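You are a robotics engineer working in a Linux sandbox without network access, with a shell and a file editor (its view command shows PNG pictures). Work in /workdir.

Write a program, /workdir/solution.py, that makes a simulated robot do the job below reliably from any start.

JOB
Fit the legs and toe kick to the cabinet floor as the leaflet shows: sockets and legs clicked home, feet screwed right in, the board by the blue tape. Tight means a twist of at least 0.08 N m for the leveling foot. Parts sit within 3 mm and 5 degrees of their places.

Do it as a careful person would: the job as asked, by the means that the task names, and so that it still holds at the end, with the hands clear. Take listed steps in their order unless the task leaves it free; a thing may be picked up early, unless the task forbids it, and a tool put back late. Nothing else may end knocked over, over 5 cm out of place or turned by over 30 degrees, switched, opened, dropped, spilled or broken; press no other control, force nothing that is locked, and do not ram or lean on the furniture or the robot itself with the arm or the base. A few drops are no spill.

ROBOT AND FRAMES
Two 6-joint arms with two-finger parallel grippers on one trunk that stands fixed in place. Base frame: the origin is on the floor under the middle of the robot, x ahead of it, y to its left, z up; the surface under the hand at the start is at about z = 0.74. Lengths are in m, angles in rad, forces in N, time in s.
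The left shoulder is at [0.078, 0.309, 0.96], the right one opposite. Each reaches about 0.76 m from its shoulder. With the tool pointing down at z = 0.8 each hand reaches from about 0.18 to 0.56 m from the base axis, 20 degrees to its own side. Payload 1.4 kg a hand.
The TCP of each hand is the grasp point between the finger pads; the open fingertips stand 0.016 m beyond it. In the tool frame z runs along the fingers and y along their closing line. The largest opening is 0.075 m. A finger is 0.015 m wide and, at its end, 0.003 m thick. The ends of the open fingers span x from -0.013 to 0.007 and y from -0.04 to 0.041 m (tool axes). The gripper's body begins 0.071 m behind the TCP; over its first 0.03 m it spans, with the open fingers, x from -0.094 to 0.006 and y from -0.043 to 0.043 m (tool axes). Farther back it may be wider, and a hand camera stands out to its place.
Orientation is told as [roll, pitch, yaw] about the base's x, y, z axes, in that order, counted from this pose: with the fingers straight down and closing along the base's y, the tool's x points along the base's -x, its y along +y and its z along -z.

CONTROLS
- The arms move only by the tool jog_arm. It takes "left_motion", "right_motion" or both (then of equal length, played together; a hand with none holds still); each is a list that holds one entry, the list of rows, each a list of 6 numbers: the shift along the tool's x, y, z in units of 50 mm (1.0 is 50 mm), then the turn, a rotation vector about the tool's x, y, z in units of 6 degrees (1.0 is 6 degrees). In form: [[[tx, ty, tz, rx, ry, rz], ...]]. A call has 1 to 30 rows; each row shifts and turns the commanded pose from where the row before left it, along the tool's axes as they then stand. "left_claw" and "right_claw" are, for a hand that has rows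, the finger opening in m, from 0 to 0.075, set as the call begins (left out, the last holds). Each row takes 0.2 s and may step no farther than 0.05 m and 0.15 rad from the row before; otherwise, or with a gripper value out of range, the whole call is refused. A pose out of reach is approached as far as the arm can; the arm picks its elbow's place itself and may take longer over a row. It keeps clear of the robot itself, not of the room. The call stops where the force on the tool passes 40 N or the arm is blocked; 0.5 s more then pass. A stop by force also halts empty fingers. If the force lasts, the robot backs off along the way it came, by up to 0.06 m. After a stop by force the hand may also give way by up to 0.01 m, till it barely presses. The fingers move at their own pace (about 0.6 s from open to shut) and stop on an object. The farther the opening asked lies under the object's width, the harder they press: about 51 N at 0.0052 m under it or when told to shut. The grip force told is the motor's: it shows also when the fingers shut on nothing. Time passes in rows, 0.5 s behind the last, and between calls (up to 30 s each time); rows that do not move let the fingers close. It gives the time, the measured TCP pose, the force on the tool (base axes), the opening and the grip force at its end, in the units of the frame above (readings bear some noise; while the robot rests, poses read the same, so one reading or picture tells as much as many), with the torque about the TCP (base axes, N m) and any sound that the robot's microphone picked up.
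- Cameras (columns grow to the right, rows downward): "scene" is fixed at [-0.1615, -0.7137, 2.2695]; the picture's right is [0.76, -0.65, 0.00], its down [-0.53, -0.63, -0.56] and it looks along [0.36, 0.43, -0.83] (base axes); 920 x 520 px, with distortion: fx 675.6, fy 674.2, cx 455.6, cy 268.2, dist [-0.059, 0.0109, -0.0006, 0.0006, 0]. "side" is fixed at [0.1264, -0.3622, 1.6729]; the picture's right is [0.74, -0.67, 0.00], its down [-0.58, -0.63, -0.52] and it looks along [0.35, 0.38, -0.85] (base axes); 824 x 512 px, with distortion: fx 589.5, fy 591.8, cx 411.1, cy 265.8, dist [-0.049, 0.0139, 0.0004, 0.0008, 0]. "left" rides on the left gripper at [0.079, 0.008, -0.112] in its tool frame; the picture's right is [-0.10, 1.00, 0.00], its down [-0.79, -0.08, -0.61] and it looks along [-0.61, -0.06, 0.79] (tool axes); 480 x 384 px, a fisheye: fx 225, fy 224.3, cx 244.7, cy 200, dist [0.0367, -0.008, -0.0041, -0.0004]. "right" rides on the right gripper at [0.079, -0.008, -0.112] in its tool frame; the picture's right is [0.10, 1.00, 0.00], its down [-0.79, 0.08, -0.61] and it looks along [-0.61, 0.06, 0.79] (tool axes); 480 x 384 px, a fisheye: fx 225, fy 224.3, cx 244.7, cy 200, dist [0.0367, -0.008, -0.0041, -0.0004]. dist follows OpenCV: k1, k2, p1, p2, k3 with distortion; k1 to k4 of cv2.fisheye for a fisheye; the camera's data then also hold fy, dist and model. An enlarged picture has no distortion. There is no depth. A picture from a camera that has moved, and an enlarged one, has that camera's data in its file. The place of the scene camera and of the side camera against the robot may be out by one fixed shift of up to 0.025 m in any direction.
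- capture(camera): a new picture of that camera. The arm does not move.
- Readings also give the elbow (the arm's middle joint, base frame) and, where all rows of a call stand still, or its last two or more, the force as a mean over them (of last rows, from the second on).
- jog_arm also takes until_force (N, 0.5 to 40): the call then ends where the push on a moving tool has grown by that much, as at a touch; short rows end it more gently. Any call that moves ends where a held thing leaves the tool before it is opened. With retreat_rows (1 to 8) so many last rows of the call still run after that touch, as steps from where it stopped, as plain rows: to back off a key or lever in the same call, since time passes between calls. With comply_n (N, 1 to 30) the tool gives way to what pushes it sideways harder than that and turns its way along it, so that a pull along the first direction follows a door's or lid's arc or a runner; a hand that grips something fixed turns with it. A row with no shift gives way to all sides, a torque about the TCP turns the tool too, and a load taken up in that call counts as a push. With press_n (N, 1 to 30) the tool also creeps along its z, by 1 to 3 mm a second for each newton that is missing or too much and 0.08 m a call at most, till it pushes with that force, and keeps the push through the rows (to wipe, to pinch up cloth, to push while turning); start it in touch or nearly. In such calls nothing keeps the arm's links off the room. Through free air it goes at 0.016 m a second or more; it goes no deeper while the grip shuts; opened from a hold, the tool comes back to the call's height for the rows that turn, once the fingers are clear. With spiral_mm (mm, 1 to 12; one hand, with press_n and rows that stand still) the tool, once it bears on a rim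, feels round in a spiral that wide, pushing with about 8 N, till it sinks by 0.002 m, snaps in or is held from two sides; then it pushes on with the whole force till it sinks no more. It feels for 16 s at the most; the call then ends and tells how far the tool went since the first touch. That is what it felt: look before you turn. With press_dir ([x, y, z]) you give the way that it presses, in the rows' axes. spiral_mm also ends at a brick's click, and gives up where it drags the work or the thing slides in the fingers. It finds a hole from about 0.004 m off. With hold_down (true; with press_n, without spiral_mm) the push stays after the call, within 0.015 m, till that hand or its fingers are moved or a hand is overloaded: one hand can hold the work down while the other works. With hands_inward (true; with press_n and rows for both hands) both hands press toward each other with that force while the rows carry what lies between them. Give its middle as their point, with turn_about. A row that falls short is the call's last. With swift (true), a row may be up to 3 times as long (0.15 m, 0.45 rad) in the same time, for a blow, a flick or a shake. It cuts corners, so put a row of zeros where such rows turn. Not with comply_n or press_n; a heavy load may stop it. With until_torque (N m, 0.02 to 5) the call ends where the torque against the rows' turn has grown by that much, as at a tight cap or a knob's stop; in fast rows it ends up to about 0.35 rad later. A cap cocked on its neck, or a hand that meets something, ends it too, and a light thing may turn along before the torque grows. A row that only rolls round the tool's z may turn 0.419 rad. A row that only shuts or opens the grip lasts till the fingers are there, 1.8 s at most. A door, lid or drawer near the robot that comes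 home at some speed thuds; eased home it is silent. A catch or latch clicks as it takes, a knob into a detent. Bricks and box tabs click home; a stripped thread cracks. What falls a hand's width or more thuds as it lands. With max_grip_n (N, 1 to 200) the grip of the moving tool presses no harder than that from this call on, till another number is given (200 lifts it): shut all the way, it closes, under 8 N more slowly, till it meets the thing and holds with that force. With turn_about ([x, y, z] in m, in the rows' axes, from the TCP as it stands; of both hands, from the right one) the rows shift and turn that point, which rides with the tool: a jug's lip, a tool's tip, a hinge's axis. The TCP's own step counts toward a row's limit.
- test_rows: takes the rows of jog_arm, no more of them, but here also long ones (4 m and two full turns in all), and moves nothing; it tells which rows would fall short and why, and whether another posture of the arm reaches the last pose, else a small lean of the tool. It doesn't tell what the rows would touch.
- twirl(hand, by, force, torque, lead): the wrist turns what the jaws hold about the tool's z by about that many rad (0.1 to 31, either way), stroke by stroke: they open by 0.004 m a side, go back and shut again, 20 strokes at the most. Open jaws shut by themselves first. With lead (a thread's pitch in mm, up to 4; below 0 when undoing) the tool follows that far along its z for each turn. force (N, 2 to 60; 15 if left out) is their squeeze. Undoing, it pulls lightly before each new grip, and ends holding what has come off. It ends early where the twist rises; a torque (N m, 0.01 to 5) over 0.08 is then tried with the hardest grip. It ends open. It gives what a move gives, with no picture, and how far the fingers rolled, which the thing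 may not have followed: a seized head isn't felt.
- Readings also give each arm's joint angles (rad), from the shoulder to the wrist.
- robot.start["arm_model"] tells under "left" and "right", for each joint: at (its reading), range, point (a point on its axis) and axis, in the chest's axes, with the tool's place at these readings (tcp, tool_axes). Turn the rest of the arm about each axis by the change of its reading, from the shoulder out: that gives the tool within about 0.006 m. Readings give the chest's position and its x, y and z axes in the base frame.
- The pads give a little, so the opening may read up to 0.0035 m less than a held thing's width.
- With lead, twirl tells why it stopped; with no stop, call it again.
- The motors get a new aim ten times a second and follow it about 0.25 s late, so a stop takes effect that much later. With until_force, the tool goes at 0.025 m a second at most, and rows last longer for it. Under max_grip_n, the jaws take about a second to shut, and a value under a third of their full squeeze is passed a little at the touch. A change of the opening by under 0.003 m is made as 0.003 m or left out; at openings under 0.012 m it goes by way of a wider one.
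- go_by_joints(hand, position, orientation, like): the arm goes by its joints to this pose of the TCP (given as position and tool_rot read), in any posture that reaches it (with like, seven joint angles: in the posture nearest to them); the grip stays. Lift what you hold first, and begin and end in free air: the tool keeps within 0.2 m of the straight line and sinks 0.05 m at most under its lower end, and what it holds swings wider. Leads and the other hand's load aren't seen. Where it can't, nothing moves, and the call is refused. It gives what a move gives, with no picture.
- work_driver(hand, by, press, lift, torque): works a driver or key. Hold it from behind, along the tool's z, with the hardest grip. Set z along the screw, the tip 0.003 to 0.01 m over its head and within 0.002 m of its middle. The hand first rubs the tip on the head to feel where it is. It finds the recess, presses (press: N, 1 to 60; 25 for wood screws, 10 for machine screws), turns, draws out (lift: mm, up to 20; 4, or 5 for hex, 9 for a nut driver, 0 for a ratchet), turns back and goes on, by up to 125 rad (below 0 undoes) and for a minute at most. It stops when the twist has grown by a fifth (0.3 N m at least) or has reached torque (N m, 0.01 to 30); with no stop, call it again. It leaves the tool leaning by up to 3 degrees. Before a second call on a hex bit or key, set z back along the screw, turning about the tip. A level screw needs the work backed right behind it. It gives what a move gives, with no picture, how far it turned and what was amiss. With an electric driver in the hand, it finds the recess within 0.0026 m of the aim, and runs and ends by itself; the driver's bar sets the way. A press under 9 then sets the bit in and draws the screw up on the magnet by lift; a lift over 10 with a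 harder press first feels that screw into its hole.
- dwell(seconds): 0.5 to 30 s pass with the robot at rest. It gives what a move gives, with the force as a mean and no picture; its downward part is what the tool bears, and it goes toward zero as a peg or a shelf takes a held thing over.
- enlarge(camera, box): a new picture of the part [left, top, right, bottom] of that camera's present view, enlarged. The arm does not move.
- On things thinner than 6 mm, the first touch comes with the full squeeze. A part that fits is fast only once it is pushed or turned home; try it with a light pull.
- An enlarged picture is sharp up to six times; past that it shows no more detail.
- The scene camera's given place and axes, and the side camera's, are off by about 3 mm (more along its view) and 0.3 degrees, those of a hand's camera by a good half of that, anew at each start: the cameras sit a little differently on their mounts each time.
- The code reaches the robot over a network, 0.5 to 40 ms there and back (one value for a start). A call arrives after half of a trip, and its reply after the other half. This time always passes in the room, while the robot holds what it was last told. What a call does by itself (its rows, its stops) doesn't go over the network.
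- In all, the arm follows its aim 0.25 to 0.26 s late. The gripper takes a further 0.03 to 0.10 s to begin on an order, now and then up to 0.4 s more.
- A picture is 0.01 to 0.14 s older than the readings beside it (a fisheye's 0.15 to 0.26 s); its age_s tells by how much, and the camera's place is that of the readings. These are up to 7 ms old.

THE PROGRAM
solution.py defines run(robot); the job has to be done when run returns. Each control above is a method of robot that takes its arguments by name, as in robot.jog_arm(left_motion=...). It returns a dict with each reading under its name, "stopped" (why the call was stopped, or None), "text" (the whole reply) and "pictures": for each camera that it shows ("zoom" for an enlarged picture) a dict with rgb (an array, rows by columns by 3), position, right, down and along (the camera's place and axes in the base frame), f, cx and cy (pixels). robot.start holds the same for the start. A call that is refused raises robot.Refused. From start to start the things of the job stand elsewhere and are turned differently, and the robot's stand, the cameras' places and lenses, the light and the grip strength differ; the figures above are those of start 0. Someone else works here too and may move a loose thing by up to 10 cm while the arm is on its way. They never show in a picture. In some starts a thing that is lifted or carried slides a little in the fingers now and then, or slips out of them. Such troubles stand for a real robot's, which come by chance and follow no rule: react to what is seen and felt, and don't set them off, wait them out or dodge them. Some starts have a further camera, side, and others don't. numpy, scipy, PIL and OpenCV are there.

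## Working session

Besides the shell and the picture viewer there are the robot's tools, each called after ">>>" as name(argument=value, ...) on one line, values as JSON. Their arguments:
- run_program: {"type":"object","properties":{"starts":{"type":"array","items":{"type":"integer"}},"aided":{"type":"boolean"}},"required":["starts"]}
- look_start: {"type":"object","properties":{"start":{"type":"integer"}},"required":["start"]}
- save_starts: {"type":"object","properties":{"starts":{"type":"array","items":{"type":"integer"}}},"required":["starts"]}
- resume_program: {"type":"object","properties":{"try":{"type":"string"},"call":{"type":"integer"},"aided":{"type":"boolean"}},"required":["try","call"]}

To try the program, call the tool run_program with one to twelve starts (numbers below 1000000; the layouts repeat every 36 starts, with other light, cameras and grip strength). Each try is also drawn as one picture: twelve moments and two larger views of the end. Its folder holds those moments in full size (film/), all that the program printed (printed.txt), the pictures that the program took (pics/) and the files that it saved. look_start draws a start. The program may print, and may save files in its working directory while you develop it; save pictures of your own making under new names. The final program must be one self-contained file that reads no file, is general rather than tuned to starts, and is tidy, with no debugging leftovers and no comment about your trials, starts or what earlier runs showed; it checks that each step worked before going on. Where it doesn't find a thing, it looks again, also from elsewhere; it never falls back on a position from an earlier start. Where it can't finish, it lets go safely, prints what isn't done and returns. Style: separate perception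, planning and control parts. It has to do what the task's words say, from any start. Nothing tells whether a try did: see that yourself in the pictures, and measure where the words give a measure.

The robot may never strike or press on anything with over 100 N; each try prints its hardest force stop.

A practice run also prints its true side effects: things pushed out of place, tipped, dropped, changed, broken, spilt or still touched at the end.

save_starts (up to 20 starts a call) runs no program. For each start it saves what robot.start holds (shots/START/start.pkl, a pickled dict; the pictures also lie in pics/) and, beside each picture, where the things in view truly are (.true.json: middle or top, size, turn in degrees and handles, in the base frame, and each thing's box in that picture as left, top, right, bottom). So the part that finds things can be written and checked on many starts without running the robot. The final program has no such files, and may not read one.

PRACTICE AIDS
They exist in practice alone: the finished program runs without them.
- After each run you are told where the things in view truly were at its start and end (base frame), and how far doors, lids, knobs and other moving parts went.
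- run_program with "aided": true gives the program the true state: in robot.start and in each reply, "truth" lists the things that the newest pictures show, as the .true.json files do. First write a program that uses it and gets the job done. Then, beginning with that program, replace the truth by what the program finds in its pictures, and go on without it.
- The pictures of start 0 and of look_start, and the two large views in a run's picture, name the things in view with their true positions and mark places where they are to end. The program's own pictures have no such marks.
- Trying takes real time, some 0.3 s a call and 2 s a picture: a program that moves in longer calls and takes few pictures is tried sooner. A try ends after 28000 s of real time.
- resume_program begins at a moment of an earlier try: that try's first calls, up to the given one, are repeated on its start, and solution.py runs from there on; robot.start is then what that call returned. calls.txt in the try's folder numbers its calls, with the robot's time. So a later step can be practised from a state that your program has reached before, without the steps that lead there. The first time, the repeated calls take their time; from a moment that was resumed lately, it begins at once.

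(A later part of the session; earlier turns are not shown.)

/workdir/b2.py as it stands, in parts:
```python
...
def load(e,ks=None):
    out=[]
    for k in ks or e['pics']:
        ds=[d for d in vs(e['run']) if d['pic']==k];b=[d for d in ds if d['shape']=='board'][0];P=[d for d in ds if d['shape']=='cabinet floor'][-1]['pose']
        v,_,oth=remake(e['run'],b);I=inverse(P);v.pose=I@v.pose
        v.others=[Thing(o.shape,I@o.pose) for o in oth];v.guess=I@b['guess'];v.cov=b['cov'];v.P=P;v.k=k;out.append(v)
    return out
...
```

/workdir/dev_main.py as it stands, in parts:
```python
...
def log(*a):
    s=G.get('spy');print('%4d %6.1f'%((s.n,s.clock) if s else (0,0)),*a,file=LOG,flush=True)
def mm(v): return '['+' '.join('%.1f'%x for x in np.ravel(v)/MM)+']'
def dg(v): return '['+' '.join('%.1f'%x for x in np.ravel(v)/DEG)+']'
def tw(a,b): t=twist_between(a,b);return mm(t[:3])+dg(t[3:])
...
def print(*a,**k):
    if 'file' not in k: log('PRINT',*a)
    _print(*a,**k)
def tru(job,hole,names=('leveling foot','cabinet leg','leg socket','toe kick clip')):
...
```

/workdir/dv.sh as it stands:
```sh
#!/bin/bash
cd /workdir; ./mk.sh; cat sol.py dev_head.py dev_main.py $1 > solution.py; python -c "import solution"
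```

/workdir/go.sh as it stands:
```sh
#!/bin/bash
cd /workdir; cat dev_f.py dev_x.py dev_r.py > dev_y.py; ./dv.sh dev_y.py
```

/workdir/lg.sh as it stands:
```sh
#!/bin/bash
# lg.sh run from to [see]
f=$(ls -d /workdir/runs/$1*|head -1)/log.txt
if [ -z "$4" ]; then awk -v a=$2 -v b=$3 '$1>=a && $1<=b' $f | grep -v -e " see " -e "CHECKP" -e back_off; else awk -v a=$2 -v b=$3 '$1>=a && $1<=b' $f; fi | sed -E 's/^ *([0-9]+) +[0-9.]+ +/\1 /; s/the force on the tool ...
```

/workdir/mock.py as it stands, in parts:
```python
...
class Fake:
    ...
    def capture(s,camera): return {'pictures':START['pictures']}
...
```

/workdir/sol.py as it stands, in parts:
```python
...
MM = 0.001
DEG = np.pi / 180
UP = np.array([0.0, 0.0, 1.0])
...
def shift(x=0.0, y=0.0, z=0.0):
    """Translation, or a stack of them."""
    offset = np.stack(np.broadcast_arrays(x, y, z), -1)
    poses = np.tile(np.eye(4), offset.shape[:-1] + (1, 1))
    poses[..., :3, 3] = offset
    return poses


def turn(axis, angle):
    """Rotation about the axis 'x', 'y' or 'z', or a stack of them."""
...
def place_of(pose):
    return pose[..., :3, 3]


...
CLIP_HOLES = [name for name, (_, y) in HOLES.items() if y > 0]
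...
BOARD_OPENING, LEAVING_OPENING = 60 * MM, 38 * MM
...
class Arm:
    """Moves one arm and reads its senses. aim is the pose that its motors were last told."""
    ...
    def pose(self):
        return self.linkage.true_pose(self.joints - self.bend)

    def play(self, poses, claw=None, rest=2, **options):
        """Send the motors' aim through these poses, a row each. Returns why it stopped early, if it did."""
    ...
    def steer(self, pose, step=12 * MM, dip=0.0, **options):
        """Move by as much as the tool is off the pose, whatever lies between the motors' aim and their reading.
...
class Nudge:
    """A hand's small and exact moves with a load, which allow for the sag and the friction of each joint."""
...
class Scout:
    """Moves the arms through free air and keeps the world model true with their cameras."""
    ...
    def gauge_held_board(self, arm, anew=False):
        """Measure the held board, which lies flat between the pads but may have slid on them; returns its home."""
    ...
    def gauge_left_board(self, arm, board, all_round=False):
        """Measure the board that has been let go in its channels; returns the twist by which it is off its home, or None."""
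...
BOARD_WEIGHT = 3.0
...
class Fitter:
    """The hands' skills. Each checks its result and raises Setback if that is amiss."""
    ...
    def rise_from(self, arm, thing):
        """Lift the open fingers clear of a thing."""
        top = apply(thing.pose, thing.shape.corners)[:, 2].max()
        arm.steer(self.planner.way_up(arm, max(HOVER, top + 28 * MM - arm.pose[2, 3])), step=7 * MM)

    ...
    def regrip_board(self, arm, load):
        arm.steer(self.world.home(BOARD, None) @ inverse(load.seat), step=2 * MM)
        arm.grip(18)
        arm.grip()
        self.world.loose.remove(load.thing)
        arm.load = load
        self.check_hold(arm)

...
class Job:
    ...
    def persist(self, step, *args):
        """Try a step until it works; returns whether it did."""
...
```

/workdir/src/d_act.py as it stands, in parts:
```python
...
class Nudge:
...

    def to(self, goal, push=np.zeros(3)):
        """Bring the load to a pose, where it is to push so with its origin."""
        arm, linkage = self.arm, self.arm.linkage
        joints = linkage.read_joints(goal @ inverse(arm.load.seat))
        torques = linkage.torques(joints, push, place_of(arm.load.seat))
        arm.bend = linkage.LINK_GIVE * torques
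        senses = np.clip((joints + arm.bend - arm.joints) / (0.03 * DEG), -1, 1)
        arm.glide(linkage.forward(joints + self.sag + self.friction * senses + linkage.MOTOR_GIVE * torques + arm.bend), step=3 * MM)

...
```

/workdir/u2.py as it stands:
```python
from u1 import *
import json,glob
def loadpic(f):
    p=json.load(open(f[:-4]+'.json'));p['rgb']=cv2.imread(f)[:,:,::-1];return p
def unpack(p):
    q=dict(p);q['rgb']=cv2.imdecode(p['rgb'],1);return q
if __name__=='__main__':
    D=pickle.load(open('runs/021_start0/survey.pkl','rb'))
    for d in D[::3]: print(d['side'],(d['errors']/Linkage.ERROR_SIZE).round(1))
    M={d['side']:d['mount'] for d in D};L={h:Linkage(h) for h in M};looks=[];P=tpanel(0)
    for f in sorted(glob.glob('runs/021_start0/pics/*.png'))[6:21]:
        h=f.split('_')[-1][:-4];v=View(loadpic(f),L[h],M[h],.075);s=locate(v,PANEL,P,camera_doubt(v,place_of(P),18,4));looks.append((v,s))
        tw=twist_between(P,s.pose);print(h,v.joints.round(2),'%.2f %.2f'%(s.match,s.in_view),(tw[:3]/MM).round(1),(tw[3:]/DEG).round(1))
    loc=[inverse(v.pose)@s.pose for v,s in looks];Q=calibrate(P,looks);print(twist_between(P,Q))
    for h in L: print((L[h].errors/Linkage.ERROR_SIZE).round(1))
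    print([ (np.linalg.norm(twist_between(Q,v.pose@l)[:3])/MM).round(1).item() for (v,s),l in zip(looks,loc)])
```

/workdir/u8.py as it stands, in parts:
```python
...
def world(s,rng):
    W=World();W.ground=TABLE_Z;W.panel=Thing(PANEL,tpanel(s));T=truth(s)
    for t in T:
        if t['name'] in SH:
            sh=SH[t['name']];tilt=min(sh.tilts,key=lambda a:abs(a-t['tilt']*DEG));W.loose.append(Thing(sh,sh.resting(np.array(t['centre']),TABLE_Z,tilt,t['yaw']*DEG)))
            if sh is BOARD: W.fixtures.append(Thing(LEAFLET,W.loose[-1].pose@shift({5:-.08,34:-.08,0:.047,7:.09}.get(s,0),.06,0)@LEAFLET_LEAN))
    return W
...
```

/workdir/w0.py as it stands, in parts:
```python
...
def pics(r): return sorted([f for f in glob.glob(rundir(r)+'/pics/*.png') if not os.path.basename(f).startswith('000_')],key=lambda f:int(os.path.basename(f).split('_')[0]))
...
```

```bash
cd /workdir && for s in 144 116 55 172; do echo == $s; n=$(grep "CHECKPOINT board" runs/058_start$s/log.txt | head -1 | awk '{print $1}'); m=$(grep "PRINT Setback: the board" runs/058_start$s/log.txt | head -1 | awk '{print $1}'); echo $n $m;  ./lg.sh 058_start$s $n $m | grep "gauge_left\|square\|regrip\|insert_board\|!\|PRINT\|draw_b" | cut -c1-130; done
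```

```text
== 144
1171 1364
1184 draw_board board@[669.9 137.3 784.0]/0 10
1225 insert_board left
1259 gauge_left_board > [-0.3 2.5 -0.7][-2.2 0.0 -0.0] T:board[1.9 118.1 52.0] t2 y0
1270 gauge_left_board > [-0.0 2.5 -0.7][-2.2 -0.0 -0.0] T:board[1.9 118.1 52.0] t2 y0
1270 square_clips 3.0000
1302 gauge_left_board > [-0.3 6.2 -1.3][-8.2 0.0 -0.1] T:board[0.9 122.0 51.0] t9 y-1
1302 square_clips 2.5000
1333 gauge_left_board > [-0.3 7.7 -1.4][-10.3 0.1 -0.1] T:board[0.8 124.0 51.0] t11 y-1
1333 square_clips 4.0000
1364 gauge_left_board > [-0.4 7.6 -1.3][-9.9 0.1 -0.1] T:board[0.8 124.0 51.0] t11 y-1
1364 PRINT Setback: the board does not stand straight in its clips.
== 116
1222 1452
1250 !force 
1258 draw_board board@[620.3 171.1 784.0]/0 10
1305 insert_board left
1348 gauge_left_board > [-0.4 7.3 -0.8][-10.5 0.1 -0.1] T:board[0.0 122.9 51.0] t11 y0
1359 gauge_left_board > [-0.5 7.1 -1.4][-10.0 0.0 -0.0] T:board[0.0 122.9 51.0] t11 y0
1359 square_clips 3.0000
1390 gauge_left_board > [-0.2 7.4 -1.3][-10.2 0.0 -0.1] T:board[0.9 124.0 51.0] t12 y-1
1390 square_clips 2.5000
1421 gauge_left_board > [-0.1 7.7 -1.1][-10.2 0.1 -0.1] T:board[0.9 124.0 50.0] t12 y-1
1421 square_clips 4.0000
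1452 gauge_left_board > [0.0 6.5 -0.8][-8.0 0.1 -0.2] T:board[1.0 123.0 51.0] t9 y-1
1452 PRINT Setback: the board does not stand straight in its clips.
== 55
1246 1423
1261 insert_board left
1304 gauge_left_board > [2.2 6.0 -0.9][-8.6 0.1 -0.0] T:board[2.7 121.3 51.0] t9 y0
1304 regrip_board left
1318 gauge_left_board > [0.3 5.0 -0.7][-6.9 0.0 -0.0] T:board[-0.3 121.1 51.0] t7 y0
1329 gauge_left_board > [0.0 5.0 -1.4][-6.8 0.1 -0.0] T:board[-0.3 121.1 51.0] t7 y0
1329 square_clips 3.0000
1361 gauge_left_board > [-0.5 6.6 -1.4][-8.9 0.1 -0.1] T:board[-0.4 123.1 51.0] t10 y0
1361 square_clips 2.5000
1392 gauge_left_board > [-0.6 6.0 -1.3][-7.9 0.1 -0.1] T:board[-0.4 122.1 51.0] t9 y0
1392 square_clips 4.0000
1423 gauge_left_board > [-0.7 5.8 -1.4][-7.4 0.1 -0.1] T:board[-0.4 122.1 51.0] t8 y0
1423 PRINT Setback: the board does not stand straight in its clips.
== 172
1418 1631
1431 draw_board board@[672.7 122.5 783.4]/0 10
1476 insert_board left
1513 gauge_left_board > [2.8 6.3 -0.8][-8.8 0.0 0.0] T:board[4.1 121.9 51.0] t10 y0
1513 regrip_board left
1527 gauge_left_board > [0.4 4.6 -0.8][-6.1 0.1 -0.1] T:board[0.1 121.0 51.0] t7 y0
1538 gauge_left_board > [-0.3 4.2 -1.1][-5.7 0.0 0.0] T:board[0.1 121.0 51.0] t7 y0
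1538 square_clips 3.0000
1544 ! | pop [[-3.5, 5.4, 23.9]]
1544 PRINT Setback: the right arm fell short of its goal.
1579 draw_board board@[582.4 117.7 810.1]/15 11
1631 PRINT Setback: the board could not be taken.
```

```bash
cd /workdir && ls runs/058_start144 runs/058_start144/pics | head -24; cat dev_head.py | cut -c1-200; for s in 95 71 113; do echo == $s; n=$(grep "CHECKPOINT board" runs/058_start$s/log.txt | head -1 | awk '{print $1}');  ./lg.sh 058_start$s $n 9999 | grep "gauge_left\|square\|regrip\|insert_board\|!\|PRINT\|draw_b" | cut -c1-130; done
```

```text
runs/058_start144:
calls.pkl
calls.txt
film
film.png
log.txt
pics
printed.txt
solution.py
states.pkl
views.pkl

runs/058_start144/pics:
000_left.json
000_left.png
000_right.json
000_right.png
000_scene.json
000_scene.png
000_side.json
000_side.png
001_left.json
001_left.png
002_right.json

# ---------------------------------------------------------------- dev
import pickle,time,sys,traceback
np.set_printoptions(precision=4,suppress=True,linewidth=200)
class Spy:
    def __init__(s,robot):
        s.r=robot;s.start=robot.start;s.Refused=robot.Refused;s.n=0;s.truth=robot.start.get('truth');s.clock=robot.start.get('clock',0);s.pic=None;s.npic=0;s.last=None
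    def __getattr__(s,name):
        f=getattr(s.r,name)
        def g(**k):
            assert s.n<G.get('cap',3000),'cap';r=f(**k);s.n+=1;s.clock=r.get('clock',s.clock);s.last=r
            if r.get('pictures'): s.pic=list(r['pictures'].values())[0];s.truth=r.get('truth');s.npic+=1
            return r
        return g
def packed(p):
    q=dict(p);q['rgb']=cv2.imencode('.jpg',np.asarray(p['rgb'],np.uint8),[cv2.IMWRITE_JPEG_QUALITY,97,cv2.IMWRITE_JPEG_SAMPLING_FACTOR,cv2.IMWRITE_JPEG_SAMPLING_FACTOR_444])[1];return q
def guarded(f):
    def g(robot):
        try: f(robot)
        except Exception as e:
            tb=traceback.extract_tb(e.__traceback__);print('CRASH',repr(e),[(t.name,t.lineno) for t in tb[-4:]])
    return g
== 95
1272 ! 1 (left hand): the held thing left the tool; the commanded p | None 
1278 insert_board left
1321 gauge_left_board > [1.5 3.3 -0.7][-4.1 0.0 -0.0] T:board[0.7 118.5 52.0] t4 y0
1321 regrip_board left
1335 gauge_left_board > [-0.5 2.3 -0.1][-1.8 0.0 -0.0] T:board[-1.2 117.3 52.0] t2 y0
1346 gauge_left_board > [-0.9 2.2 -0.5][-1.6 0.0 0.0] T:board[-1.2 117.3 52.0] t2 y0
1352 PRINT Done: the sockets, clips, legs, feet and the board are fitted.
== 71
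1561 !force 
1569 draw_board board@[621.1 66.2 783.9]/0 10
1620 insert_board left
1661 gauge_left_board > [1.6 3.5 -0.2][-4.1 0.1 -0.0] T:board[0.5 119.6 52.0] t4 y0
1661 regrip_board left
1675 gauge_left_board > [-0.1 1.9 -0.6][-1.4 0.0 0.0] T:board[-0.7 117.7 53.0] t1 y0
1686 gauge_left_board > [-0.1 2.1 -0.6][-1.5 0.0 -0.0] T:board[-0.7 117.7 53.0] t1 y0
1692 PRINT Done: the sockets, clips, legs, feet and the board are fitted.
== 113
1241 draw_board board@[670.3 115.0 784.1]/0 10
1288 insert_board left
1322 gauge_left_board > [0.7 2.3 -0.1][-1.7 0.0 -0.0] T:board[0.1 119.0 52.0] t2 y0
1333 gauge_left_board > [0.1 2.3 -0.4][-1.5 0.0 0.0] T:board[0.1 119.0 52.0] t2 y0
1339 PRINT Done: the sockets, clips, legs, feet and the board are fitted.
```

```bash
cd /workdir && ./lg.sh 058_start116 1305 1348 | cut -c1-150; ./lg.sh 058_start116 1348 1391 1 | grep "see.*board" | cut -c1-100
```

```text
1305 insert_board left
1308 post_watcher > [209.3 -244.6 399.3]
1311 post_watcher > [399.2 5.8 326.3]
1313 gauge_held_board > [-5.5 5.8 47.3][6.6 1.8 0.8] F[5. -0. -2.] T:board[-3.2 116.5 100.0] t6 y1
1318 gauge_held_board > [-5.3 6.2 50.1][7.4 1.7 0.1] F[2. 0. -2.] T:board[-3.2 116.5 102.0] t7 y0
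1321 gauge_held_board > [-0.8 1.1 34.6][0.5 0.8 0.3] F[0. 0. -2.] T:board[0.8 117.0 87.0] t1 y0
1324 gauge_held_board > [0.1 -2.4 29.4][0.3 0.3 0.5] F[5. -1. -2.] T:board[1.2 113.0 81.0] t0 y0
1327 gauge_held_board > [-0.3 1.9 34.0][0.6 -0.2 -0.2] F[-0. 0. -1.] T:board[0.8 117.0 86.0] t1 y0
1330 gauge_held_board > [-0.5 -1.3 29.3][0.4 -0.1 -0.2] F[-1. 0. -3.] T:board[0.1 113.9 81.0] t1 y0
1331 go > 10.3/0N d 8.7 off[-0.0 0.3 -0.0][-0.0 -0.2 0.0] F[2. 0. -2.] T[-0.01 0.04 0.01]
1332 go > 30.3/0N d 27.6 off[0.3 -0.1 0.0][-0.0 -0.2 0.0] F[-0. 0. -2.] T[ 0.02 0.04 -0.02]
1333 go > 27.6/5N d 28.0 off[1.4 1.3 0.0][0.1 -0.7 0.1] F[3. -0. 2.] T[ 0.04 0.03 -0.03]
1334 go > 28.0/8N d 28.1 off[1.5 1.9 0.0][0.3 -0.6 0.2] F[-3. 0. 2.] T[-0.03 0.03 0.02]
1335 go > 28.1/8N d 28.1 off[1.5 1.9 0.0][0.3 -0.6 0.2] F[-3. 0. 3.] T[-0.03 0. 0. ]
1340 gauge_held_board > [-1.7 1.7 2.7][1.3 0.3 0.0] F[-0. -0. -4.] T:board[-0.2 116.8 55.0] t1 y0
1348 gauge_left_board > [-0.4 7.3 -0.8][-10.5 0.1 -0.1] T:board[0.0 122.9 51.0] t11 y0
1348 see #567 #568 board m0.90 d0.80 v0.48 [-0.1 5.2 -0.3][-8.2 0.1 -0.1]
1348 see #567 #568 board m0.91 d0.82 v0.48 [-0.4 -0.1 -0.3][-1.5 0.1 -0.1]
1359 see #571 #573 #574 board m0.76 d0.76 v0.84 [-0.4 5.1 -0.6][-6.8 0.0 -0.0]
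1359 see #571 #573 #574 board m0.95 d0.93 v0.84 [-0.5 -0.2 -0.9][-1.0 0.0 -0.0]
1390 see #581 #583 #584 board m0.75 d0.75 v0.85 [-0.1 5.3 -0.5][-7.2 0.1 -0.0]
1390 see #581 #583 #584 board m0.87 d0.87 v0.85 [-0.2 0.0 -0.8][-1.2 0.0 -0.1]
```

```bash
cd /workdir && python - <<'E'
from w0 import *
ims=[]
for r,k in(('058_start116',567),('058_start116',573),('058_start116',583)):
    f=pics(r)[k-1];im=cv2.imread(f);print(f,im.shape);ims.append(im)
cv2.imwrite('v/a.png',np.hstack(ims[:2]))
E
ls runs/058_start116/pics | grep -c true
```

```text
/workdir/runs/058_start116/pics/1415_zoom.png (480, 480, 3)
/workdir/runs/058_start116/pics/1426_zoom.png (480, 480, 3)
/workdir/runs/058_start116/pics/1458_zoom.png (480, 480, 3)
0
```

View /workdir/v/a.png

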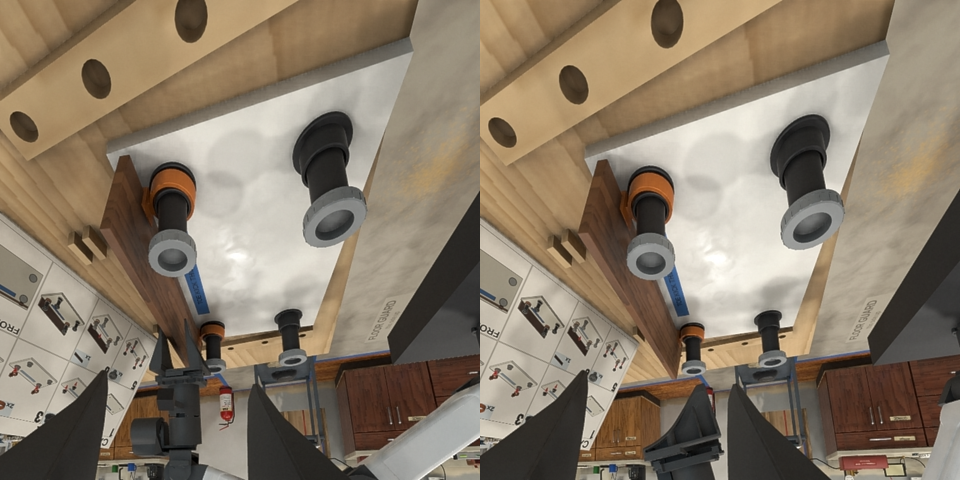

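```bash
cd /workdir && cat dev_x.py | cut -c1-260; echo ----; cat dev_r.py | cut -c1-260; echo ---; cat dev_f.py | head -20 | cut -c1-200; sed -n 343,376p src/c_plan.py; sed -n 412,432p src/c_plan.py; grep "CHECKPOINT board" runs/058_start*/log.txt | awk '!s[$1]++' | head -30 | sort -t: -u -k1,1
```

```text
RESUME=[]
for s_ in (72,77,82,87,90,93,100,80,84,91,89):
    for l_ in open('/workdir/runs/052_start%d/log.txt'%s_):
        if 'CHECKPOINT board' in l_: RESUME.append(('052_start%d'%s_,int(l_.split()[0]),float(l_.split()[1])));break
FLEX=False
def tb():
    G['spy'].capture(camera='scene');T=G['spy'].truth;T=T['things'] if isinstance(T,dict) else T
    return [('%.0f %.0f %.0f t%d y%d %s'%(*np.array(t['centre'])/MM,t['tilt'],t['yaw'],(np.array(t['foot_top_z'])/MM-740).round().astype(int))) for t in T if t['name']=='toe kick board']
def STEP(job):
    G['verbose']=1;job.TRIES=4
    job.persist(job.fit_board)
    if not job.persist(job.withdraw): job.give_up()
    print(tb())
----
@guarded
def run(robot):
    job=setup(robot)
    key=round(robot.start['clock'],1)
    folder,n=min(RESUME,key=lambda r:abs(r[2]-key))[:2]
    restore(job,'/workdir/runs/'+folder,n);G['spy'].n+=n;G['pic0']=len(robot.start.get('pictures') or {})
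    for a in job.arms: a.note(robot.start)
    try:
        G['verbose']=1;G['flex']=FLEX
        job.TRIES=3
        STEP(job)
    finally: finish(job)
---
    def board_move(self, board):
        """The board's move, and the skewed grasp with which it is first taken; None if it is out of reach.

        Far out, the fingers can't stand parallel to the board: it is pinched askew, between the tip of one finger
        and the pad of the other, and swings into line.
        """
        best, balls, home = (np.inf,), hand_balls(BOARD_OPENING), self.world.home(BOARD, None)
        skews, leans = np.arange(-40, 41, 2) * DEG, np.arange(-8, 8.1, 1) * DEG
        depths = np.interp(np.abs(skews), [0, 20 * DEG], [30 * MM, 23 * MM])  # of the lower fingertip under the board's top
        pivots = shift(0, 0, 88 * MM - depths / 2)
        inward = shift(0, 0, (depths * np.cos(skews) - 12 * MM * np.abs(np.sin(skews))) / 2 - FINGERTIP[2])
        for arm, along, spin, pitch in itertools.product(self.arms, np.arange(-120, 121, 30) * MM, (0, np.pi), np.arange(-20, 61, 10) * DEG):
            hand = shift(along, 0, 0) @ grasp_pose(0, pitch, 0, spin)
            grasps, pinches = pivots @ hand @ inward, pivots @ turn("x", skews) @ hand @ inward
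            takes = self.pose_costs(arm, board.pose @ pinches, BOARD_OPENING, 30 * MM, [board]) + np.abs(skews) / (3 * DEG)
            takes[(BOARD.distance(apply(pinches, balls[:, :3])) - balls[:, 3]).min(1) < 4 * MM] = np.inf
            if np.isfinite(takes.min()):
                grasp, goals = grasps[takes.argmin()], home @ turn("x", leans)
                puts = self.pose_costs(arm, goals @ grasp, LEAVING_OPENING, DEPTH[BOARD] + 8 * MM, [board]) + (leans / (2 * DEG)) ** 2
                cost = puts.min() + takes.min() + (along / (35 * MM)) ** 2 + (pitch / (25 * DEG)) ** 2 + self.random.random() / 2
                if cost < best[0]:
                    best = cost, Move(cost, arm, board, grasp, 12 * MM, goals[puts.argmin()], True), pinches[takes.argmin()]
        return best[1:] or None

    def board_lean(self, arm):
        """The least lean against its home with which the arm can put in the board that it holds."""
        leans = turn("x", np.arange(-8, 8.1, 0.5) * DEG)
        tools = self.world.home(BOARD, None) @ leans @ inverse(arm.load.seat)
        costs = self.pose_costs(arm, tools, LEAVING_OPENING, DEPTH[BOARD] + 8 * MM, reserve=0.5) + (leans[:, 2, 1] / (1.5 * DEG)) ** 2
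        if np.isinf(costs.min()):
            raise Setback("the board sits awry in the hand")
        return leans[costs.argmin()]

    def board_gap(self, board):
    def ring_touch(self, arm, hole):
        """The pose, in the frame of a clip's home, in which the arm's shut fingertips touch the back of its ring; None if there is none."""
        home = self.world.home(CLIP, hole)
        choices = np.array(list(itertools.product((0, -15, 15), range(-45, 46, 15), range(20, 71, 10), range(-120, 121, 30))))
        side, heading, pitch, roll = choices.T * DEG
        tools = turn("z", np.pi / 2 + heading) @ turn("y", -pitch) @ FINGERS_DOWN @ turn("z", roll)
        corners = apply(tools, SHUT_TIPS)
        weights = np.exp(corners[..., 1:2] / MM)
        tips = (weights * corners).sum(1) / weights.sum(1)
        tools = turn("z", side) @ shift(*(np.array([0, -25.5, 13]) * MM - tips).T) @ tools
        costs = self.pose_costs(arm, home @ shift(0, -5 * MM, -5 * MM) @ tools, 0.0, 15 * MM) + (side / (15 * DEG)) ** 2 + 0.3 * heading ** 2
        return tools[costs.argmin()] if np.isfinite(costs.min()) else None

    def ring_touches(self):
        """Rounds in which both clips' rings are touched: in one by a hand each if that can be, else one after the other."""
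        touches = {(arm, hole): touch for arm in self.arms for hole in CLIP_HOLES if (touch := self.ring_touch(arm, hole)) is not None}
        pairs = list(zip(self.arms, CLIP_HOLES))
        if all(pair in touches for pair in pairs):
            return [{pair: touches[pair] for pair in pairs}]
        return [{pair: touches[pair]} for hole in CLIP_HOLES for pair in [pair for pair in touches if pair[1] == hole][:1]]

runs/058_start113/log.txt:1224 1845.8 CHECKPOINT board
runs/058_start116/log.txt:1222 1805.9 CHECKPOINT board
runs/058_start144/log.txt:1171 1785.0 CHECKPOINT board
runs/058_start172/log.txt:1418 2269.7 CHECKPOINT board
runs/058_start55/log.txt:1246 1841.8 CHECKPOINT board
```

```bash
cd /workdir && cat > dev_x.py <<'E'
RESUME=[]
for s_ in (55,116,144,172,113,95,71):
    for l_ in open('/workdir/runs/058_start%d/log.txt'%s_):
        if 'CHECKPOINT board' in l_: RESUME.append(('058_start%d'%s_,int(l_.split()[0]),float(l_.split()[1])));break
FLEX=False
def tb(job,tag='',raw=False):
    G['spy'].capture(camera='scene');T=G['spy'].truth;T=T['things'] if isinstance(T,dict) else T
    if raw: log([t for t in T if t['name'] in('toe kick board','toe kick clip')])
    log('TRUE',tag,tru(job,None),*[tru(job,h,('toe kick clip','leveling foot')).replace('T:','') for h in CLIP_HOLES])
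def STEP(job):
    G['verbose']=0;job.TRIES=1
    f=Nudge.to
    def to(s,goal,push=np.zeros(3)):
        f(s,goal,push);a=s.arm
        tb(job,'to %s F%s'%(tw(goal,a.pose@a.load.seat),a.force.round(0)))
    Nudge.to=to
    f2=Nudge.rest
    def rest(s,*a): f2(s,*a);tb(job,'rest')
    Nudge.rest=rest
    f3=Scout.gauge_left_board
    def glb(s,*a,**k): tb(job,'left');return f3(s,*a,**k)
    Scout.gauge_left_board=glb
    f4=Fitter.stand_board
    def sb(s,*a): tb(job,'stand',not G.get('raw'));G['raw']=1;return f4(s,*a)
    Fitter.stand_board=sb
    f5=Arm.bear
    def bear(s,*a,**k):
        r=f5(s,*a,**k)
        if sys._getframe(1).f_code.co_name=='square_clips': tb(job,'sq %s F%s'%(s.side,s.force.round(0)))
        return r
    Arm.bear=bear
    job.persist(job.fit_board)
E
./go.sh
```

```text
(no output)
```

>>> resume_program(try="058_start55", call=1246, aided=true)

```text
start 55: the program ran to its end; ended at 2165 s after 217 calls; force stops 0; side effects: none; picture: runs/059_start55/film.png
truly, at the start (base frame, m): cabinet floor middle [0.431, 0.075, 0.749], turned -89.0 degrees; toe kick clip middle [0.348, -0.351, 0.755], turned -26.0 degrees; toe kick clip middle [0.591, -0.338, 0.755], turned -88.0 degrees; toe kick board middle [0.646, 0.095, 0.784], turned -90.0 degrees; leg socket middle [0.323, 0.338, 0.763], turned -90.0 degrees; cabinet leg middle [0.328, 0.425, 0.756], turned 115.0 degrees; leveling foot middle [0.322, -0.198, 0.759], turned -90.0 degrees; leg socket middle [0.408, 0.338, 0.763], turned -90.0 degrees; cabinet leg middle [0.413, 0.43, 0.756], turned -121.0 degrees; leveling foot middle [0.614, -0.217, 0.759], turned 128.0 degrees; leg socket middle [0.493, 0.338, 0.763], turned -90.0 degrees; cabinet leg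 middle [0.513, 0.477, 0.756], turned -105.0 degrees; leveling foot middle [0.492, -0.198, 0.759], turned -90.0 degrees; leg socket middle [0.578, 0.338, 0.763], turned -90.0 degrees; cabinet leg middle [0.622, 0.409, 0.756], turned 136.0 degrees; leveling foot middle [0.44, -0.286, 0.759], turned 23.0 degrees
truly, at the end (base frame, m): cabinet floor middle [0.442, 0.076, 0.749], turned -93.0 degrees; toe kick clip middle [0.525, -0.083, 0.779], turned -91.0 degrees; toe kick clip middle [0.542, 0.226, 0.779], turned -94.0 degrees; toe kick board middle [0.562, 0.069, 0.81], turned -93.0 degrees; leg socket middle [0.529, 0.227, 0.768], turned -102.0 degrees; cabinet leg middle [0.512, -0.083, 0.803], turned 158.0 degrees; leveling foot middle [0.534, 0.227, 0.84], turned -82.0 degrees; leg socket middle [0.512, -0.083, 0.767], turned -151.0 degrees; cabinet leg middle [0.532, 0.227, 0.805], turned -114.0 degrees; leveling foot middle [0.372, 0.235, 0.838], turned -26.0 degrees; leg socket middle [0.356, -0.075, 0.767], turned 73.0 degrees; cabinet leg middle [0.356, -0.075, 0.803], turned 17.0 degrees; leveling foot middle [0.356, -0.075, 0.838], turned 112.0 degrees; leg socket middle [0.372, 0.235, 0.767], turned -58.0 degrees; cabinet leg middle [0.372, 0.235, 0.803], turned 8.0 degrees; leveling foot middle [0.512, -0.083, 0.838], turned 31.0 degrees
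Setback: the board does not stand straight in its clips.
t 2165 n 1463 fitted 14
```

```bash
cd /workdir; grep "TRUE\|gauge_left\|regrip\|square\|toe kick\|!" runs/059_start55/log.txt | sed -E 's/^ *([0-9]+) +[0-9.]+ +/\1 /; s/ +/ /g; s/clip\(/c(/g; s/foot\(/f(/g' | cut -c1-700 | head -50
```

```text
1293 [{'name': 'toe kick clip', 'centre': [0.525, -0.083, 0.778], 'size': [0.051, 0.074, 0.03], 'yaw': -92.0, 'tilt': 0, 'foot_top_z': [0.763, 0.793]}, {'name': 'toe kick clip', 'centre': [0.539, 0.226, 0.778], 'size': [0.051, 0.074, 0.03], 'yaw': -93.0, 'tilt': 0, 'foot_top_z': [0.763, 0.793]}, {'name': 'toe kick board', 'centre': [0.557, 0.071, 0.812], 'size': [0.41, 0.012, 0.088], 'yaw': -92.0, 'tilt': 1, 'foot_top_z': [0.768, 0.856]}]
1293 TRUE stand T:board[-1.0 115.1 54.0] t1 y1 c(0 11 20 t0 y0) f(-0 -0 80 t0 y11) c(-1 13 20 t0 y1) f(0 0 80 t0 y124)
1298 TRUE to [0.8 -0.1 2.4][0.2 -0.1 -0.0] F[-6. 1. -3.] T:board[0.8 118.2 58.0] t1 y0 c(0 12 20 t0 y0) f(-0 -0 80 t0 y11) c(0 12 20 t0 y0) f(0 0 80 t0 y124)
1300 TRUE to [1.5 -0.2 0.7][0.1 -0.0 0.1] F[-5. 1. -3.] T:board[2.8 118.3 56.0] t2 y0 c(0 12 20 t0 y0) f(-0 -0 80 t0 y11) c(0 12 20 t0 y0) f(0 0 80 t0 y124)
1302 TRUE to [1.5 -0.7 1.1][0.1 -0.0 0.1] F[ 3. 0. -2.] T:board[2.8 118.3 54.0] t2 y0 c(0 12 20 t0 y0) f(-0 -0 80 t0 y11) c(0 12 20 t0 y0) f(0 0 80 t0 y124)
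1304 TRUE to [2.0 1.2 0.4][0.6 -0.2 0.0] F[ 3. -0. 5.] T:board[2.8 118.3 52.0] t2 y0 c(0 12 20 t2 y0) f(-0 -0 80 t0 y11) c(0 12 20 t2 y0) f(0 0 80 t0 y124)
1306 TRUE rest T:board[2.8 118.3 52.0] t2 y0 c(0 12 20 t2 y0) f(-0 -0 80 t0 y11) c(0 12 20 t2 y0) f(0 0 80 t0 y124)
1308 TRUE left T:board[2.8 118.3 52.0] t3 y0 c(0 12 20 t2 y0) f(-0 -0 80 t0 y11) c(0 12 20 t3 y0) f(0 0 80 t0 y124)
1310 gauge_left_board > [2.2 3.0 -0.2][-2.3 0.0 0.0] T:board[2.8 118.3 52.0] t3 y0
1310 regrip_board left
1314 TRUE stand T:board[1.9 116.3 53.0] t0 y0 c(0 12 20 t0 y0) f(-0 -0 80 t0 y11) c(-1 12 21 t3 y0) f(0 0 80 t0 y124)
1319 TRUE to [1.7 -0.8 2.2][0.4 -0.2 0.1] F[-2. -0. -2.] T:board[1.9 117.3 58.0] t1 y0 c(0 12 20 t0 y0) f(-0 -0 80 t0 y11) c(-1 12 20 t0 y0) f(0 0 80 t0 y124)
1321 TRUE to [1.5 -1.3 -0.1][-0.1 0.4 0.3] F[ 2. -0. -2.] T:board[1.8 118.3 55.0] t2 y0 c(0 12 20 t0 y0) f(-0 -0 80 t0 y11) c(-1 12 20 t0 y0) f(0 0 80 t0 y124)
1323 TRUE to [1.8 -0.9 0.8][0.2 0.1 0.4] F[-1. -0. -3.] T:board[1.8 118.3 55.0] t2 y0 c(0 12 20 t0 y0) f(-0 -0 80 t0 y11) c(-1 13 20 t0 y0) f(0 0 80 t0 y124)
1325 TRUE to [2.4 0.6 -0.2][0.4 -0.1 0.3] F[-2. 0. 3.] T:board[0.8 118.2 53.0] t2 y0 c(0 12 20 t1 y0) f(-0 -0 80 t0 y11) c(-1 12 20 t2 y0) f(0 0 80 t0 y124)
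1327 TRUE rest T:board[0.8 118.2 53.0] t2 y0 c(0 12 20 t1 y0) f(-0 -0 80 t0 y11) c(-1 12 20 t2 y0) f(0 0 80 t0 y124)
1329 TRUE left T:board[0.7 121.2 51.0] t9 y0 c(0 12 21 t5 y0) f(-0 -0 80 t0 y11) c(-1 12 22 t7 y0) f(0 0 80 t0 y124)
1331 gauge_left_board > [0.9 5.8 -0.7][-8.3 0.0 -0.0] T:board[0.7 121.2 51.0] t9 y0
1336 TRUE left T:board[0.7 121.2 51.0] t9 y0 c(0 12 21 t5 y0) f(-0 -0 80 t0 y11) c(-1 12 22 t7 y0) f(0 0 80 t0 y124)
1343 gauge_left_board > [0.7 5.9 -1.5][-8.1 0.1 -0.0] T:board[0.7 121.2 51.0] t9 y0
1343 square_clips 3.0000
1355 TRUE sq left F[-5. 1. 2.] T:board[0.7 121.2 51.0] t9 y0 c(0 12 21 t5 y0) f(-0 -0 80 t0 y11) c(-1 12 22 t7 y0) f(0 0 80 t0 y124)
1357 TRUE sq right F[-5. -1. 1.] T:board[0.7 120.2 52.0] t7 y0 c(0 12 21 t5 y0) f(-0 -0 80 t0 y11) c(-1 12 22 t6 y1) f(0 0 80 t0 y124)
1359 TRUE sq left F[-1. 0. 2.] T:board[0.7 120.2 52.0] t6 y0 c(0 12 21 t5 y0) f(-0 -0 80 t0 y11) c(-1 12 22 t6 y1) f(0 0 80 t0 y124)
1361 TRUE sq right F[-2. 0. 2.] T:board[0.8 119.2 52.0] t5 y0 c(0 12 21 t5 y0) f(-0 -0 80 t0 y11) c(-1 13 21 t4 y1) f(0 0 80 t0 y124)
1363 TRUE sq left F[-2. 0. 1.] T:board[0.8 118.2 52.0] t4 y0 c(0 12 21 t4 y0) f(-0 -0 80 t0 y11) c(-1 13 21 t4 y1) f(0 0 80 t0 y124)
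1365 TRUE sq right F[-2. 1. 2.] T:board[0.8 118.2 52.0] t4 y0 c(0 12 21 t4 y0) f(-0 -0 80 t0 y11) c(-1 13 21 t3 y1) f(0 0 80 t0 y124)
1367 TRUE sq left F[ 2. -0. -1.] T:board[0.8 118.2 52.0] t3 y0 c(0 12 21 t4 y0) f(-0 -0 80 t0 y11) c(-1 13 21 t3 y2) f(0 0 80 t0 y124)
1369 TRUE sq right F[ 2. 1. -1.] T:board[0.8 118.2 52.0] t4 y0 c(0 12 21 t4 y0) f(-0 -0 80 t0 y11) c(-1 13 21 t3 y2) f(0 0 80 t0 y124)
1376 TRUE left T:board[0.6 122.2 51.0] t10 y0 c(0 13 22 t6 y0) f(-1 3 81 t2 y11) c(-1 12 22 t7 y1) f(0 0 80 t0 y124)
1383 gauge_left_board > [0.3 6.3 -1.5][-8.6 0.1 -0.1] T:board[0.6 122.2 51.0] t10 y0
1383 square_clips 2.5000
1395 TRUE sq left F[-5. 0. 2.] T:board[0.6 122.2 51.0] t9 y0 c(0 13 22 t6 y-1) f(-1 3 81 t2 y11) c(-1 12 22 t7 y1) f(0 0 80 t0 y124)
1397 TRUE sq right F[-3. 0. 1.] T:board[0.6 122.2 51.0] t9 y0 c(0 13 22 t6 y-1) f(-1 3 81 t2 y11) c(-1 12 22 t7 y2) f(0 0 80 t0 y124)
1399 TRUE sq left F[-2. -0. 2.] T:board[0.6 122.2 51.0] t8 y0 c(0 13 21 t6 y-1) f(-1 3 81 t2 y11) c(-1 12 22 t7 y2) f(0 0 80 t0 y124)
1401 TRUE sq right F[-2. -0. 1.] T:board[0.7 120.2 52.0] t6 y0 c(0 13 21 t6 y-1) f(-1 3 81 t2 y11) c(-1 12 21 t6 y2) f(0 0 80 t0 y124)
1403 TRUE sq left F[-2. 0. 2.] T:board[0.7 120.2 52.0] t6 y0 c(0 13 21 t6 y-1) f(-1 3 81 t2 y11) c(-1 12 21 t6 y2) f(0 0 80 t0 y124)
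1405 TRUE sq right F[-2. 1. 1.] T:board[0.7 120.2 52.0] t6 y0 c(0 13 21 t6 y-1) f(-0 3 81 t2 y11) c(-1 12 21 t5 y2) f(0 0 80 t0 y124)
1407 TRUE sq left F[ 2. -0. -1.] T:board[0.7 120.2 52.0] t6 y0 c(0 13 21 t6 y-1) f(-0 3 81 t2 y11) c(-1 12 21 t5 y2) f(0 0 80 t0 y124)
1409 TRUE sq right F[ 2. 2. -1.] T:board[0.7 120.2 52.0] t6 y0 c(0 13 21 t6 y-1) f(-0 3 81 t2 y11) c(-1 12 21 t5 y2) f(0 0 80 t0 y124)
1416 TRUE left T:board[0.7 121.2 51.0] t7 y0 c(0 13 22 t7 y-1) f(-2 5 81 t3 y11) c(-1 12 21 t5 y2) f(0 0 80 t0 y124)
1423 gauge_left_board > [0.2 5.2 -1.2][-6.6 0.0 -0.1] T:board[0.7 121.2 51.0] t7 y0
1423 square_clips 4.0000
1435 TRUE sq left F[-4. -0. 3.] T:board[0.7 121.2 51.0] t6 y0 c(-0 14 22 t6 y-1) f(-2 5 81 t3 y11) c(-1 12 21 t6 y2) f(0 0 80 t0 y124)
1437 TRUE sq right F[-7. -1. 2.] T:board[0.7 121.2 51.0] t6 y0 c(-0 14 22 t6 y-1) f(-2 5 81 t3 y11) c(-1 12 21 t6 y2) f(0 0 80 t0 y124)
1439 TRUE sq left F[-2. -0. 2.] T:board[0.7 121.2 52.0] t6 y0 c(-0 14 21 t4 y-1) f(-1 5 81 t3 y11) c(-1 12 21 t6 y2) f(0 0 80 t0 y124)
1441 TRUE sq right F[-3. 1. 3.] T:board[0.7 120.2 52.0] t4 y0 c(-0 14 21 t4 y-1) f(-1 5 81 t3 y11) c(-1 13 21 t4 y2) f(0 0 80 t0 y124)
1443 TRUE sq left F[-2. 0. 2.] T:board[0.8 119.2 52.0] t3 y0 c(-0 14 21 t3 y-1) f(-1 5 81 t3 y11) c(-1 13 21 t3 y2) f(0 0 80 t0 y124)
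1445 TRUE sq right F[-3. 0. 2.] T:board[0.8 119.2 52.0] t3 y0 c(-0 14 21 t3 y-1) f(-1 5 81 t3 y11) c(-1 13 21 t2 y2) f(0 0 80 t0 y124)
1447 TRUE sq left F[ 3. -0. -1.] T:board[0.8 119.2 52.0] t3 y0 c(-0 14 21 t3 y-1) f(-1 5 81 t3 y11) c(-1 13 20 t2 y2) f(0 0 80 t0 y124)
```

```bash
cd /workdir && cat > dev_x.py <<'E'
RESUME=[]
for s_ in (55,116,144,172,113,95,71):
    for l_ in open('/workdir/runs/058_start%d/log.txt'%s_):
        if 'CHECKPOINT board' in l_: RESUME.append(('058_start%d'%s_,int(l_.split()[0]),float(l_.split()[1])));break
FLEX=False
def tb(job):
    G['spy'].capture(camera='scene');T=G['spy'].truth;T=T['things'] if isinstance(T,dict) else T
    return '/'.join('%d'%t['tilt'] for t in T if t['name'] in('toe kick board','toe kick clip'))
VARS=[dict(),dict(lean=1),dict(lean=1,soft=4),dict(lean=2.2,soft=4),dict(lean=1,down=3,soft=4,out=4)]
def stand(s,nudge,lean=-1,out=2.5,down=6,soft=0,far=1.6):
    arm=nudge.arm
    arm.steer(shift(0,0,3*MM)@arm.pose,step=2*MM)
    home=s.scout.gauge_held_board(arm)
    outward,home=home[:3,1],home@turn('x',lean*DEG)
    nudge.to(home@shift(0,0,2.5*MM))
    for height,d in((2.5,0),(1,0),(-1,down)): nudge.to(home@shift(0,far*MM,height*MM),out*outward-d*UP)
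    nudge.rest(-BOARD_WEIGHT*UP);t=tb(G['job'])
    if soft: arm.play([],claw=0,rest=6,max_grip_n=soft);t+=' soft '+tb(G['job'])
    return t
def leave_board(s,nudge):
    arm,load=nudge.arm,nudge.arm.load;G['cap']=G['spy'].n+1200
    for count in range(6*len(VARS)):
        if count: s.regrip_board(arm,load)
        t=stand(s,nudge,**VARS[count%len(VARS)])
        arm.play([],claw=LEAVING_OPENING,rest=10);arm.load=None;s.world.loose.append(load.thing)
        miss=s.scout.gauge_left_board(arm,load.thing)
        log('RES',count%len(VARS),t,'->',tb(G['job']),None if miss is None else mm(miss[:3])+dg(miss[3:4]))
    s.rise_from(arm,load.thing)
Fitter.leave_board=leave_board
def STEP(job):
    G['verbose']=0;job.TRIES=1
    job.persist(job.fit_board)
E
./go.sh
```

```text
(no output)
```

>>> resume_program(try="058_start55", call=1246, aided=true)

```text
start 55: the program ran to its end; ended at 2625 s after 563 calls; force stops 0; side effects: none; picture: runs/060_start55/film.png
truly, at the start (base frame, m): cabinet floor middle [0.431, 0.075, 0.749], turned -89.0 degrees; toe kick clip middle [0.348, -0.351, 0.755], turned -26.0 degrees; toe kick clip middle [0.591, -0.338, 0.755], turned -88.0 degrees; toe kick board middle [0.646, 0.095, 0.784], turned -90.0 degrees; leg socket middle [0.323, 0.338, 0.763], turned -90.0 degrees; cabinet leg middle [0.328, 0.425, 0.756], turned 115.0 degrees; leveling foot middle [0.322, -0.198, 0.759], turned -90.0 degrees; leg socket middle [0.408, 0.338, 0.763], turned -90.0 degrees; cabinet leg middle [0.413, 0.43, 0.756], turned -121.0 degrees; leveling foot middle [0.614, -0.217, 0.759], turned 128.0 degrees; leg socket middle [0.493, 0.338, 0.763], turned -90.0 degrees; cabinet leg middle [0.513, 0.477, 0.756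], turned -105.0 degrees; leveling foot middle [0.492, -0.198, 0.759], turned -90.0 degrees; leg socket middle [0.578, 0.338, 0.763], turned -90.0 degrees; cabinet leg middle [0.622, 0.409, 0.756], turned 136.0 degrees; leveling foot middle [0.44, -0.286, 0.759], turned 23.0 degrees
truly, at the end (base frame, m): cabinet floor middle [0.442, 0.076, 0.749], turned -93.0 degrees; toe kick clip middle [0.524, -0.084, 0.78], turned -93.0 degrees; toe kick clip middle [0.54, 0.226, 0.779], turned -93.0 degrees; toe kick board middle [0.564, 0.066, 0.809], turned -93.0 degrees; leg socket middle [0.528, 0.227, 0.767], turned -101.0 degrees; cabinet leg middle [0.512, -0.083, 0.803], turned 157.0 degrees; leveling foot middle [0.528, 0.227, 0.838], turned -81.0 degrees; leg socket middle [0.512, -0.083, 0.767], turned -152.0 degrees; cabinet leg middle [0.528, 0.227, 0.803], turned -113.0 degrees; leveling foot middle [0.372, 0.235, 0.838], turned -26.0 degrees; leg socket middle [0.356, -0.075, 0.767], turned 73.0 degrees; cabinet leg middle [0.356, -0.075, 0.803], turned 17.0 degrees; leveling foot middle [0.356, -0.075, 0.838], turned 112.0 degrees; leg socket middle [0.372, 0.235, 0.767], turned -58.0 degrees; cabinet leg middle [0.372, 0.235, 0.803], turned 8.0 degrees; leveling foot middle [0.512, -0.083, 0.838], turned 30.0 degrees
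t 2625 n 1809 fitted 14
```

```bash
cd /workdir; grep "RES\|!" runs/060_start55/log.txt | sed -E 's/^ *([0-9]+) +[0-9.]+ +//' | sort -s -k2,2
```

```text
RES 0 2/2/1 -> 7/5/7 [1.4 5.1 -0.8][-7.0]
RES 0 2/2/2 -> 2/2/2 [0.8 2.5 -0.5][-1.7]
RES 0 2/2/1 -> 7/5/9 [2.4 6.0 -0.7][-8.6]
RES 0 1/0/1 -> 7/5/9 [2.6 6.1 -0.3][-8.6]
RES 0 1/0/1 -> 7/5/9 [1.8 6.2 -0.8][-8.9]
RES 0 2/1/2 -> 7/5/9 [3.0 6.1 -0.9][-8.7]
RES 1 1/1/1 -> 7/5/9 [2.0 6.0 -0.8][-8.6]
RES 1 1/1/1 -> 7/5/9 [1.0 6.0 -0.8][-8.6]
RES 1 1/0/1 -> 7/5/9 [2.1 5.9 -0.9][-8.3]
RES 1 1/1/1 -> 7/5/9 [2.8 6.0 -0.9][-8.7]
RES 1 1/1/1 -> 7/5/9 [2.1 6.0 -0.9][-8.7]
RES 1 1/1/1 -> 7/5/9 [2.4 5.9 -0.9][-8.6]
RES 2 1/1/1 soft 1/1/1 -> 7/5/9 [1.2 5.7 -0.8][-8.2]
RES 2 1/1/1 soft 1/1/1 -> 7/5/9 [1.2 5.8 -0.3][-8.3]
RES 2 1/1/1 soft 1/1/1 -> 7/5/9 [2.4 5.9 -0.3][-8.4]
RES 2 1/1/1 soft 1/1/1 -> 7/5/9 [2.7 5.8 -0.9][-8.2]
RES 2 1/0/1 soft 1/1/1 -> 7/5/9 [1.9 6.0 -0.8][-8.7]
RES 2 1/1/1 soft 1/1/1 -> 7/5/9 [2.4 6.1 -0.9][-8.8]
RES 3 1/1/2 soft 1/1/3 -> 7/5/7 [2.1 4.9 -0.3][-6.7]
RES 3 1/1/2 soft 1/1/2 -> 7/5/7 [1.2 5.0 -0.3][-6.7]
RES 3 1/0/2 soft 1/1/3 -> 7/5/8 [1.5 5.4 -0.8][-7.5]
RES 3 1/0/2 soft 1/1/3 -> 7/5/7 [2.4 5.0 -0.3][-6.7]
RES 3 1/0/2 soft 1/1/2 -> 7/5/8 [1.6 5.4 -0.8][-7.6]
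RES 3 0/1/2 soft 1/1/2 -> 8/5/8 [2.8 5.1 -0.3][-7.1]
RES 4 0/0/1 soft 0/0/1 -> 7/5/9 [1.9 5.9 -0.9][-8.5]
RES 4 0/1/1 soft 1/0/1 -> 7/5/9 [1.9 5.9 -0.8][-8.6]
RES 4 0/0/1 soft 0/0/1 -> 7/5/9 [2.4 6.0 -0.3][-8.4]
RES 4 1/0/1 soft 1/1/1 -> 7/5/9 [2.2 5.9 -0.9][-8.5]
RES 4 1/0/1 soft 1/0/1 -> 7/5/9 [2.4 6.1 -0.9][-8.8]
RES 4 0/0/0 soft 1/0/0 -> 7/5/9 [3.3 6.1 -0.3][-8.6]
```

```bash
cd /workdir && python - <<'E'
import re
s=open('src/d_act.py').read()
s=s.replace('''    def to(self, goal, push=np.zeros(3)):
        """Bring the load to a pose''','''    def to(self, goal, push=np.zeros(3), step=3 * MM):
        """Bring the load to a pose''').replace("linkage.MOTOR_GIVE * torques + arm.bend), step=3 * MM)","linkage.MOTOR_GIVE * torques + arm.bend), step)")
open('src/d_act.py','w').write(s)
s=open('dev_x.py').read()
a=s.index('def tb(');b=s.index('def STEP')
s=s[:a]+'''def tb(job,cam=None):
    if cam: G['spy'].capture(camera=cam)
    T=G['spy'].truth;T=T['things'] if isinstance(T,dict) else T
    return '/'.join('%d'%t['tilt'] for t in T if t['name'] in('toe kick board','toe kick clip'))
VARS=[dict(lean=2.5,gaps=[6],travel=6),dict(lean=1.2,gaps=[3.5],travel=4.5),dict(lean=0,gaps=[2,5,8,11],travel=0)]
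def stand(s,nudge,lean=-1,out=2.5,down=6,far=1.6,gaps=(),travel=0):
    arm=nudge.arm;cam='left' if arm.side=='right' else 'right'
    arm.steer(shift(0,0,3*MM)@arm.pose,step=2*MM)
    home=s.scout.gauge_held_board(arm)
    outward,home=home[:3,1],home@turn('x',lean*DEG)
    nudge.to(home@shift(0,0,2.5*MM))
    for height,d in((2.5,0),(1,0),(-1,down)): nudge.to(home@shift(0,far*MM,height*MM),out*outward-d*UP)
    nudge.rest(-BOARD_WEIGHT*UP);w=arm.width;p0=arm.pose;t=''
    for g in gaps: arm.play([],claw=w+g*MM,rest=3)
    t+=' w%.1f '%((arm.width-w)/MM)+'%.1f '%((place_of(arm.pose)-place_of(p0))@outward/MM)+tb(0,cam)
    if travel:
        nudge.to(shift(*travel*MM*outward)@arm.pose@arm.load.seat,-BOARD_WEIGHT*UP,0.7*MM)
        t+=' mv %.1f '%((place_of(arm.pose)-place_of(p0))@outward/MM)
    return t
def leave_board(s,nudge):
    arm,load=nudge.arm,nudge.arm.load;G['cap']=G['spy'].n+1200
    for count in range(3*len(VARS)):
        if count: s.regrip_board(arm,load)
        t=stand(s,nudge,**VARS[count%len(VARS)])
        arm.play([],claw=LEAVING_OPENING,rest=10);arm.load=None;s.world.loose.append(load.thing)
        miss=s.scout.gauge_left_board(arm,load.thing)
        log('RES',count%len(VARS),t,'->',tb(0),None if miss is None else mm(miss[:3])+dg(miss[3:4]))
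    s.rise_from(arm,load.thing)
Fitter.leave_board=leave_board
'''+s[b:]
open('dev_x.py','w').write(s)
E
./go.sh
```

```text
(no output)
```

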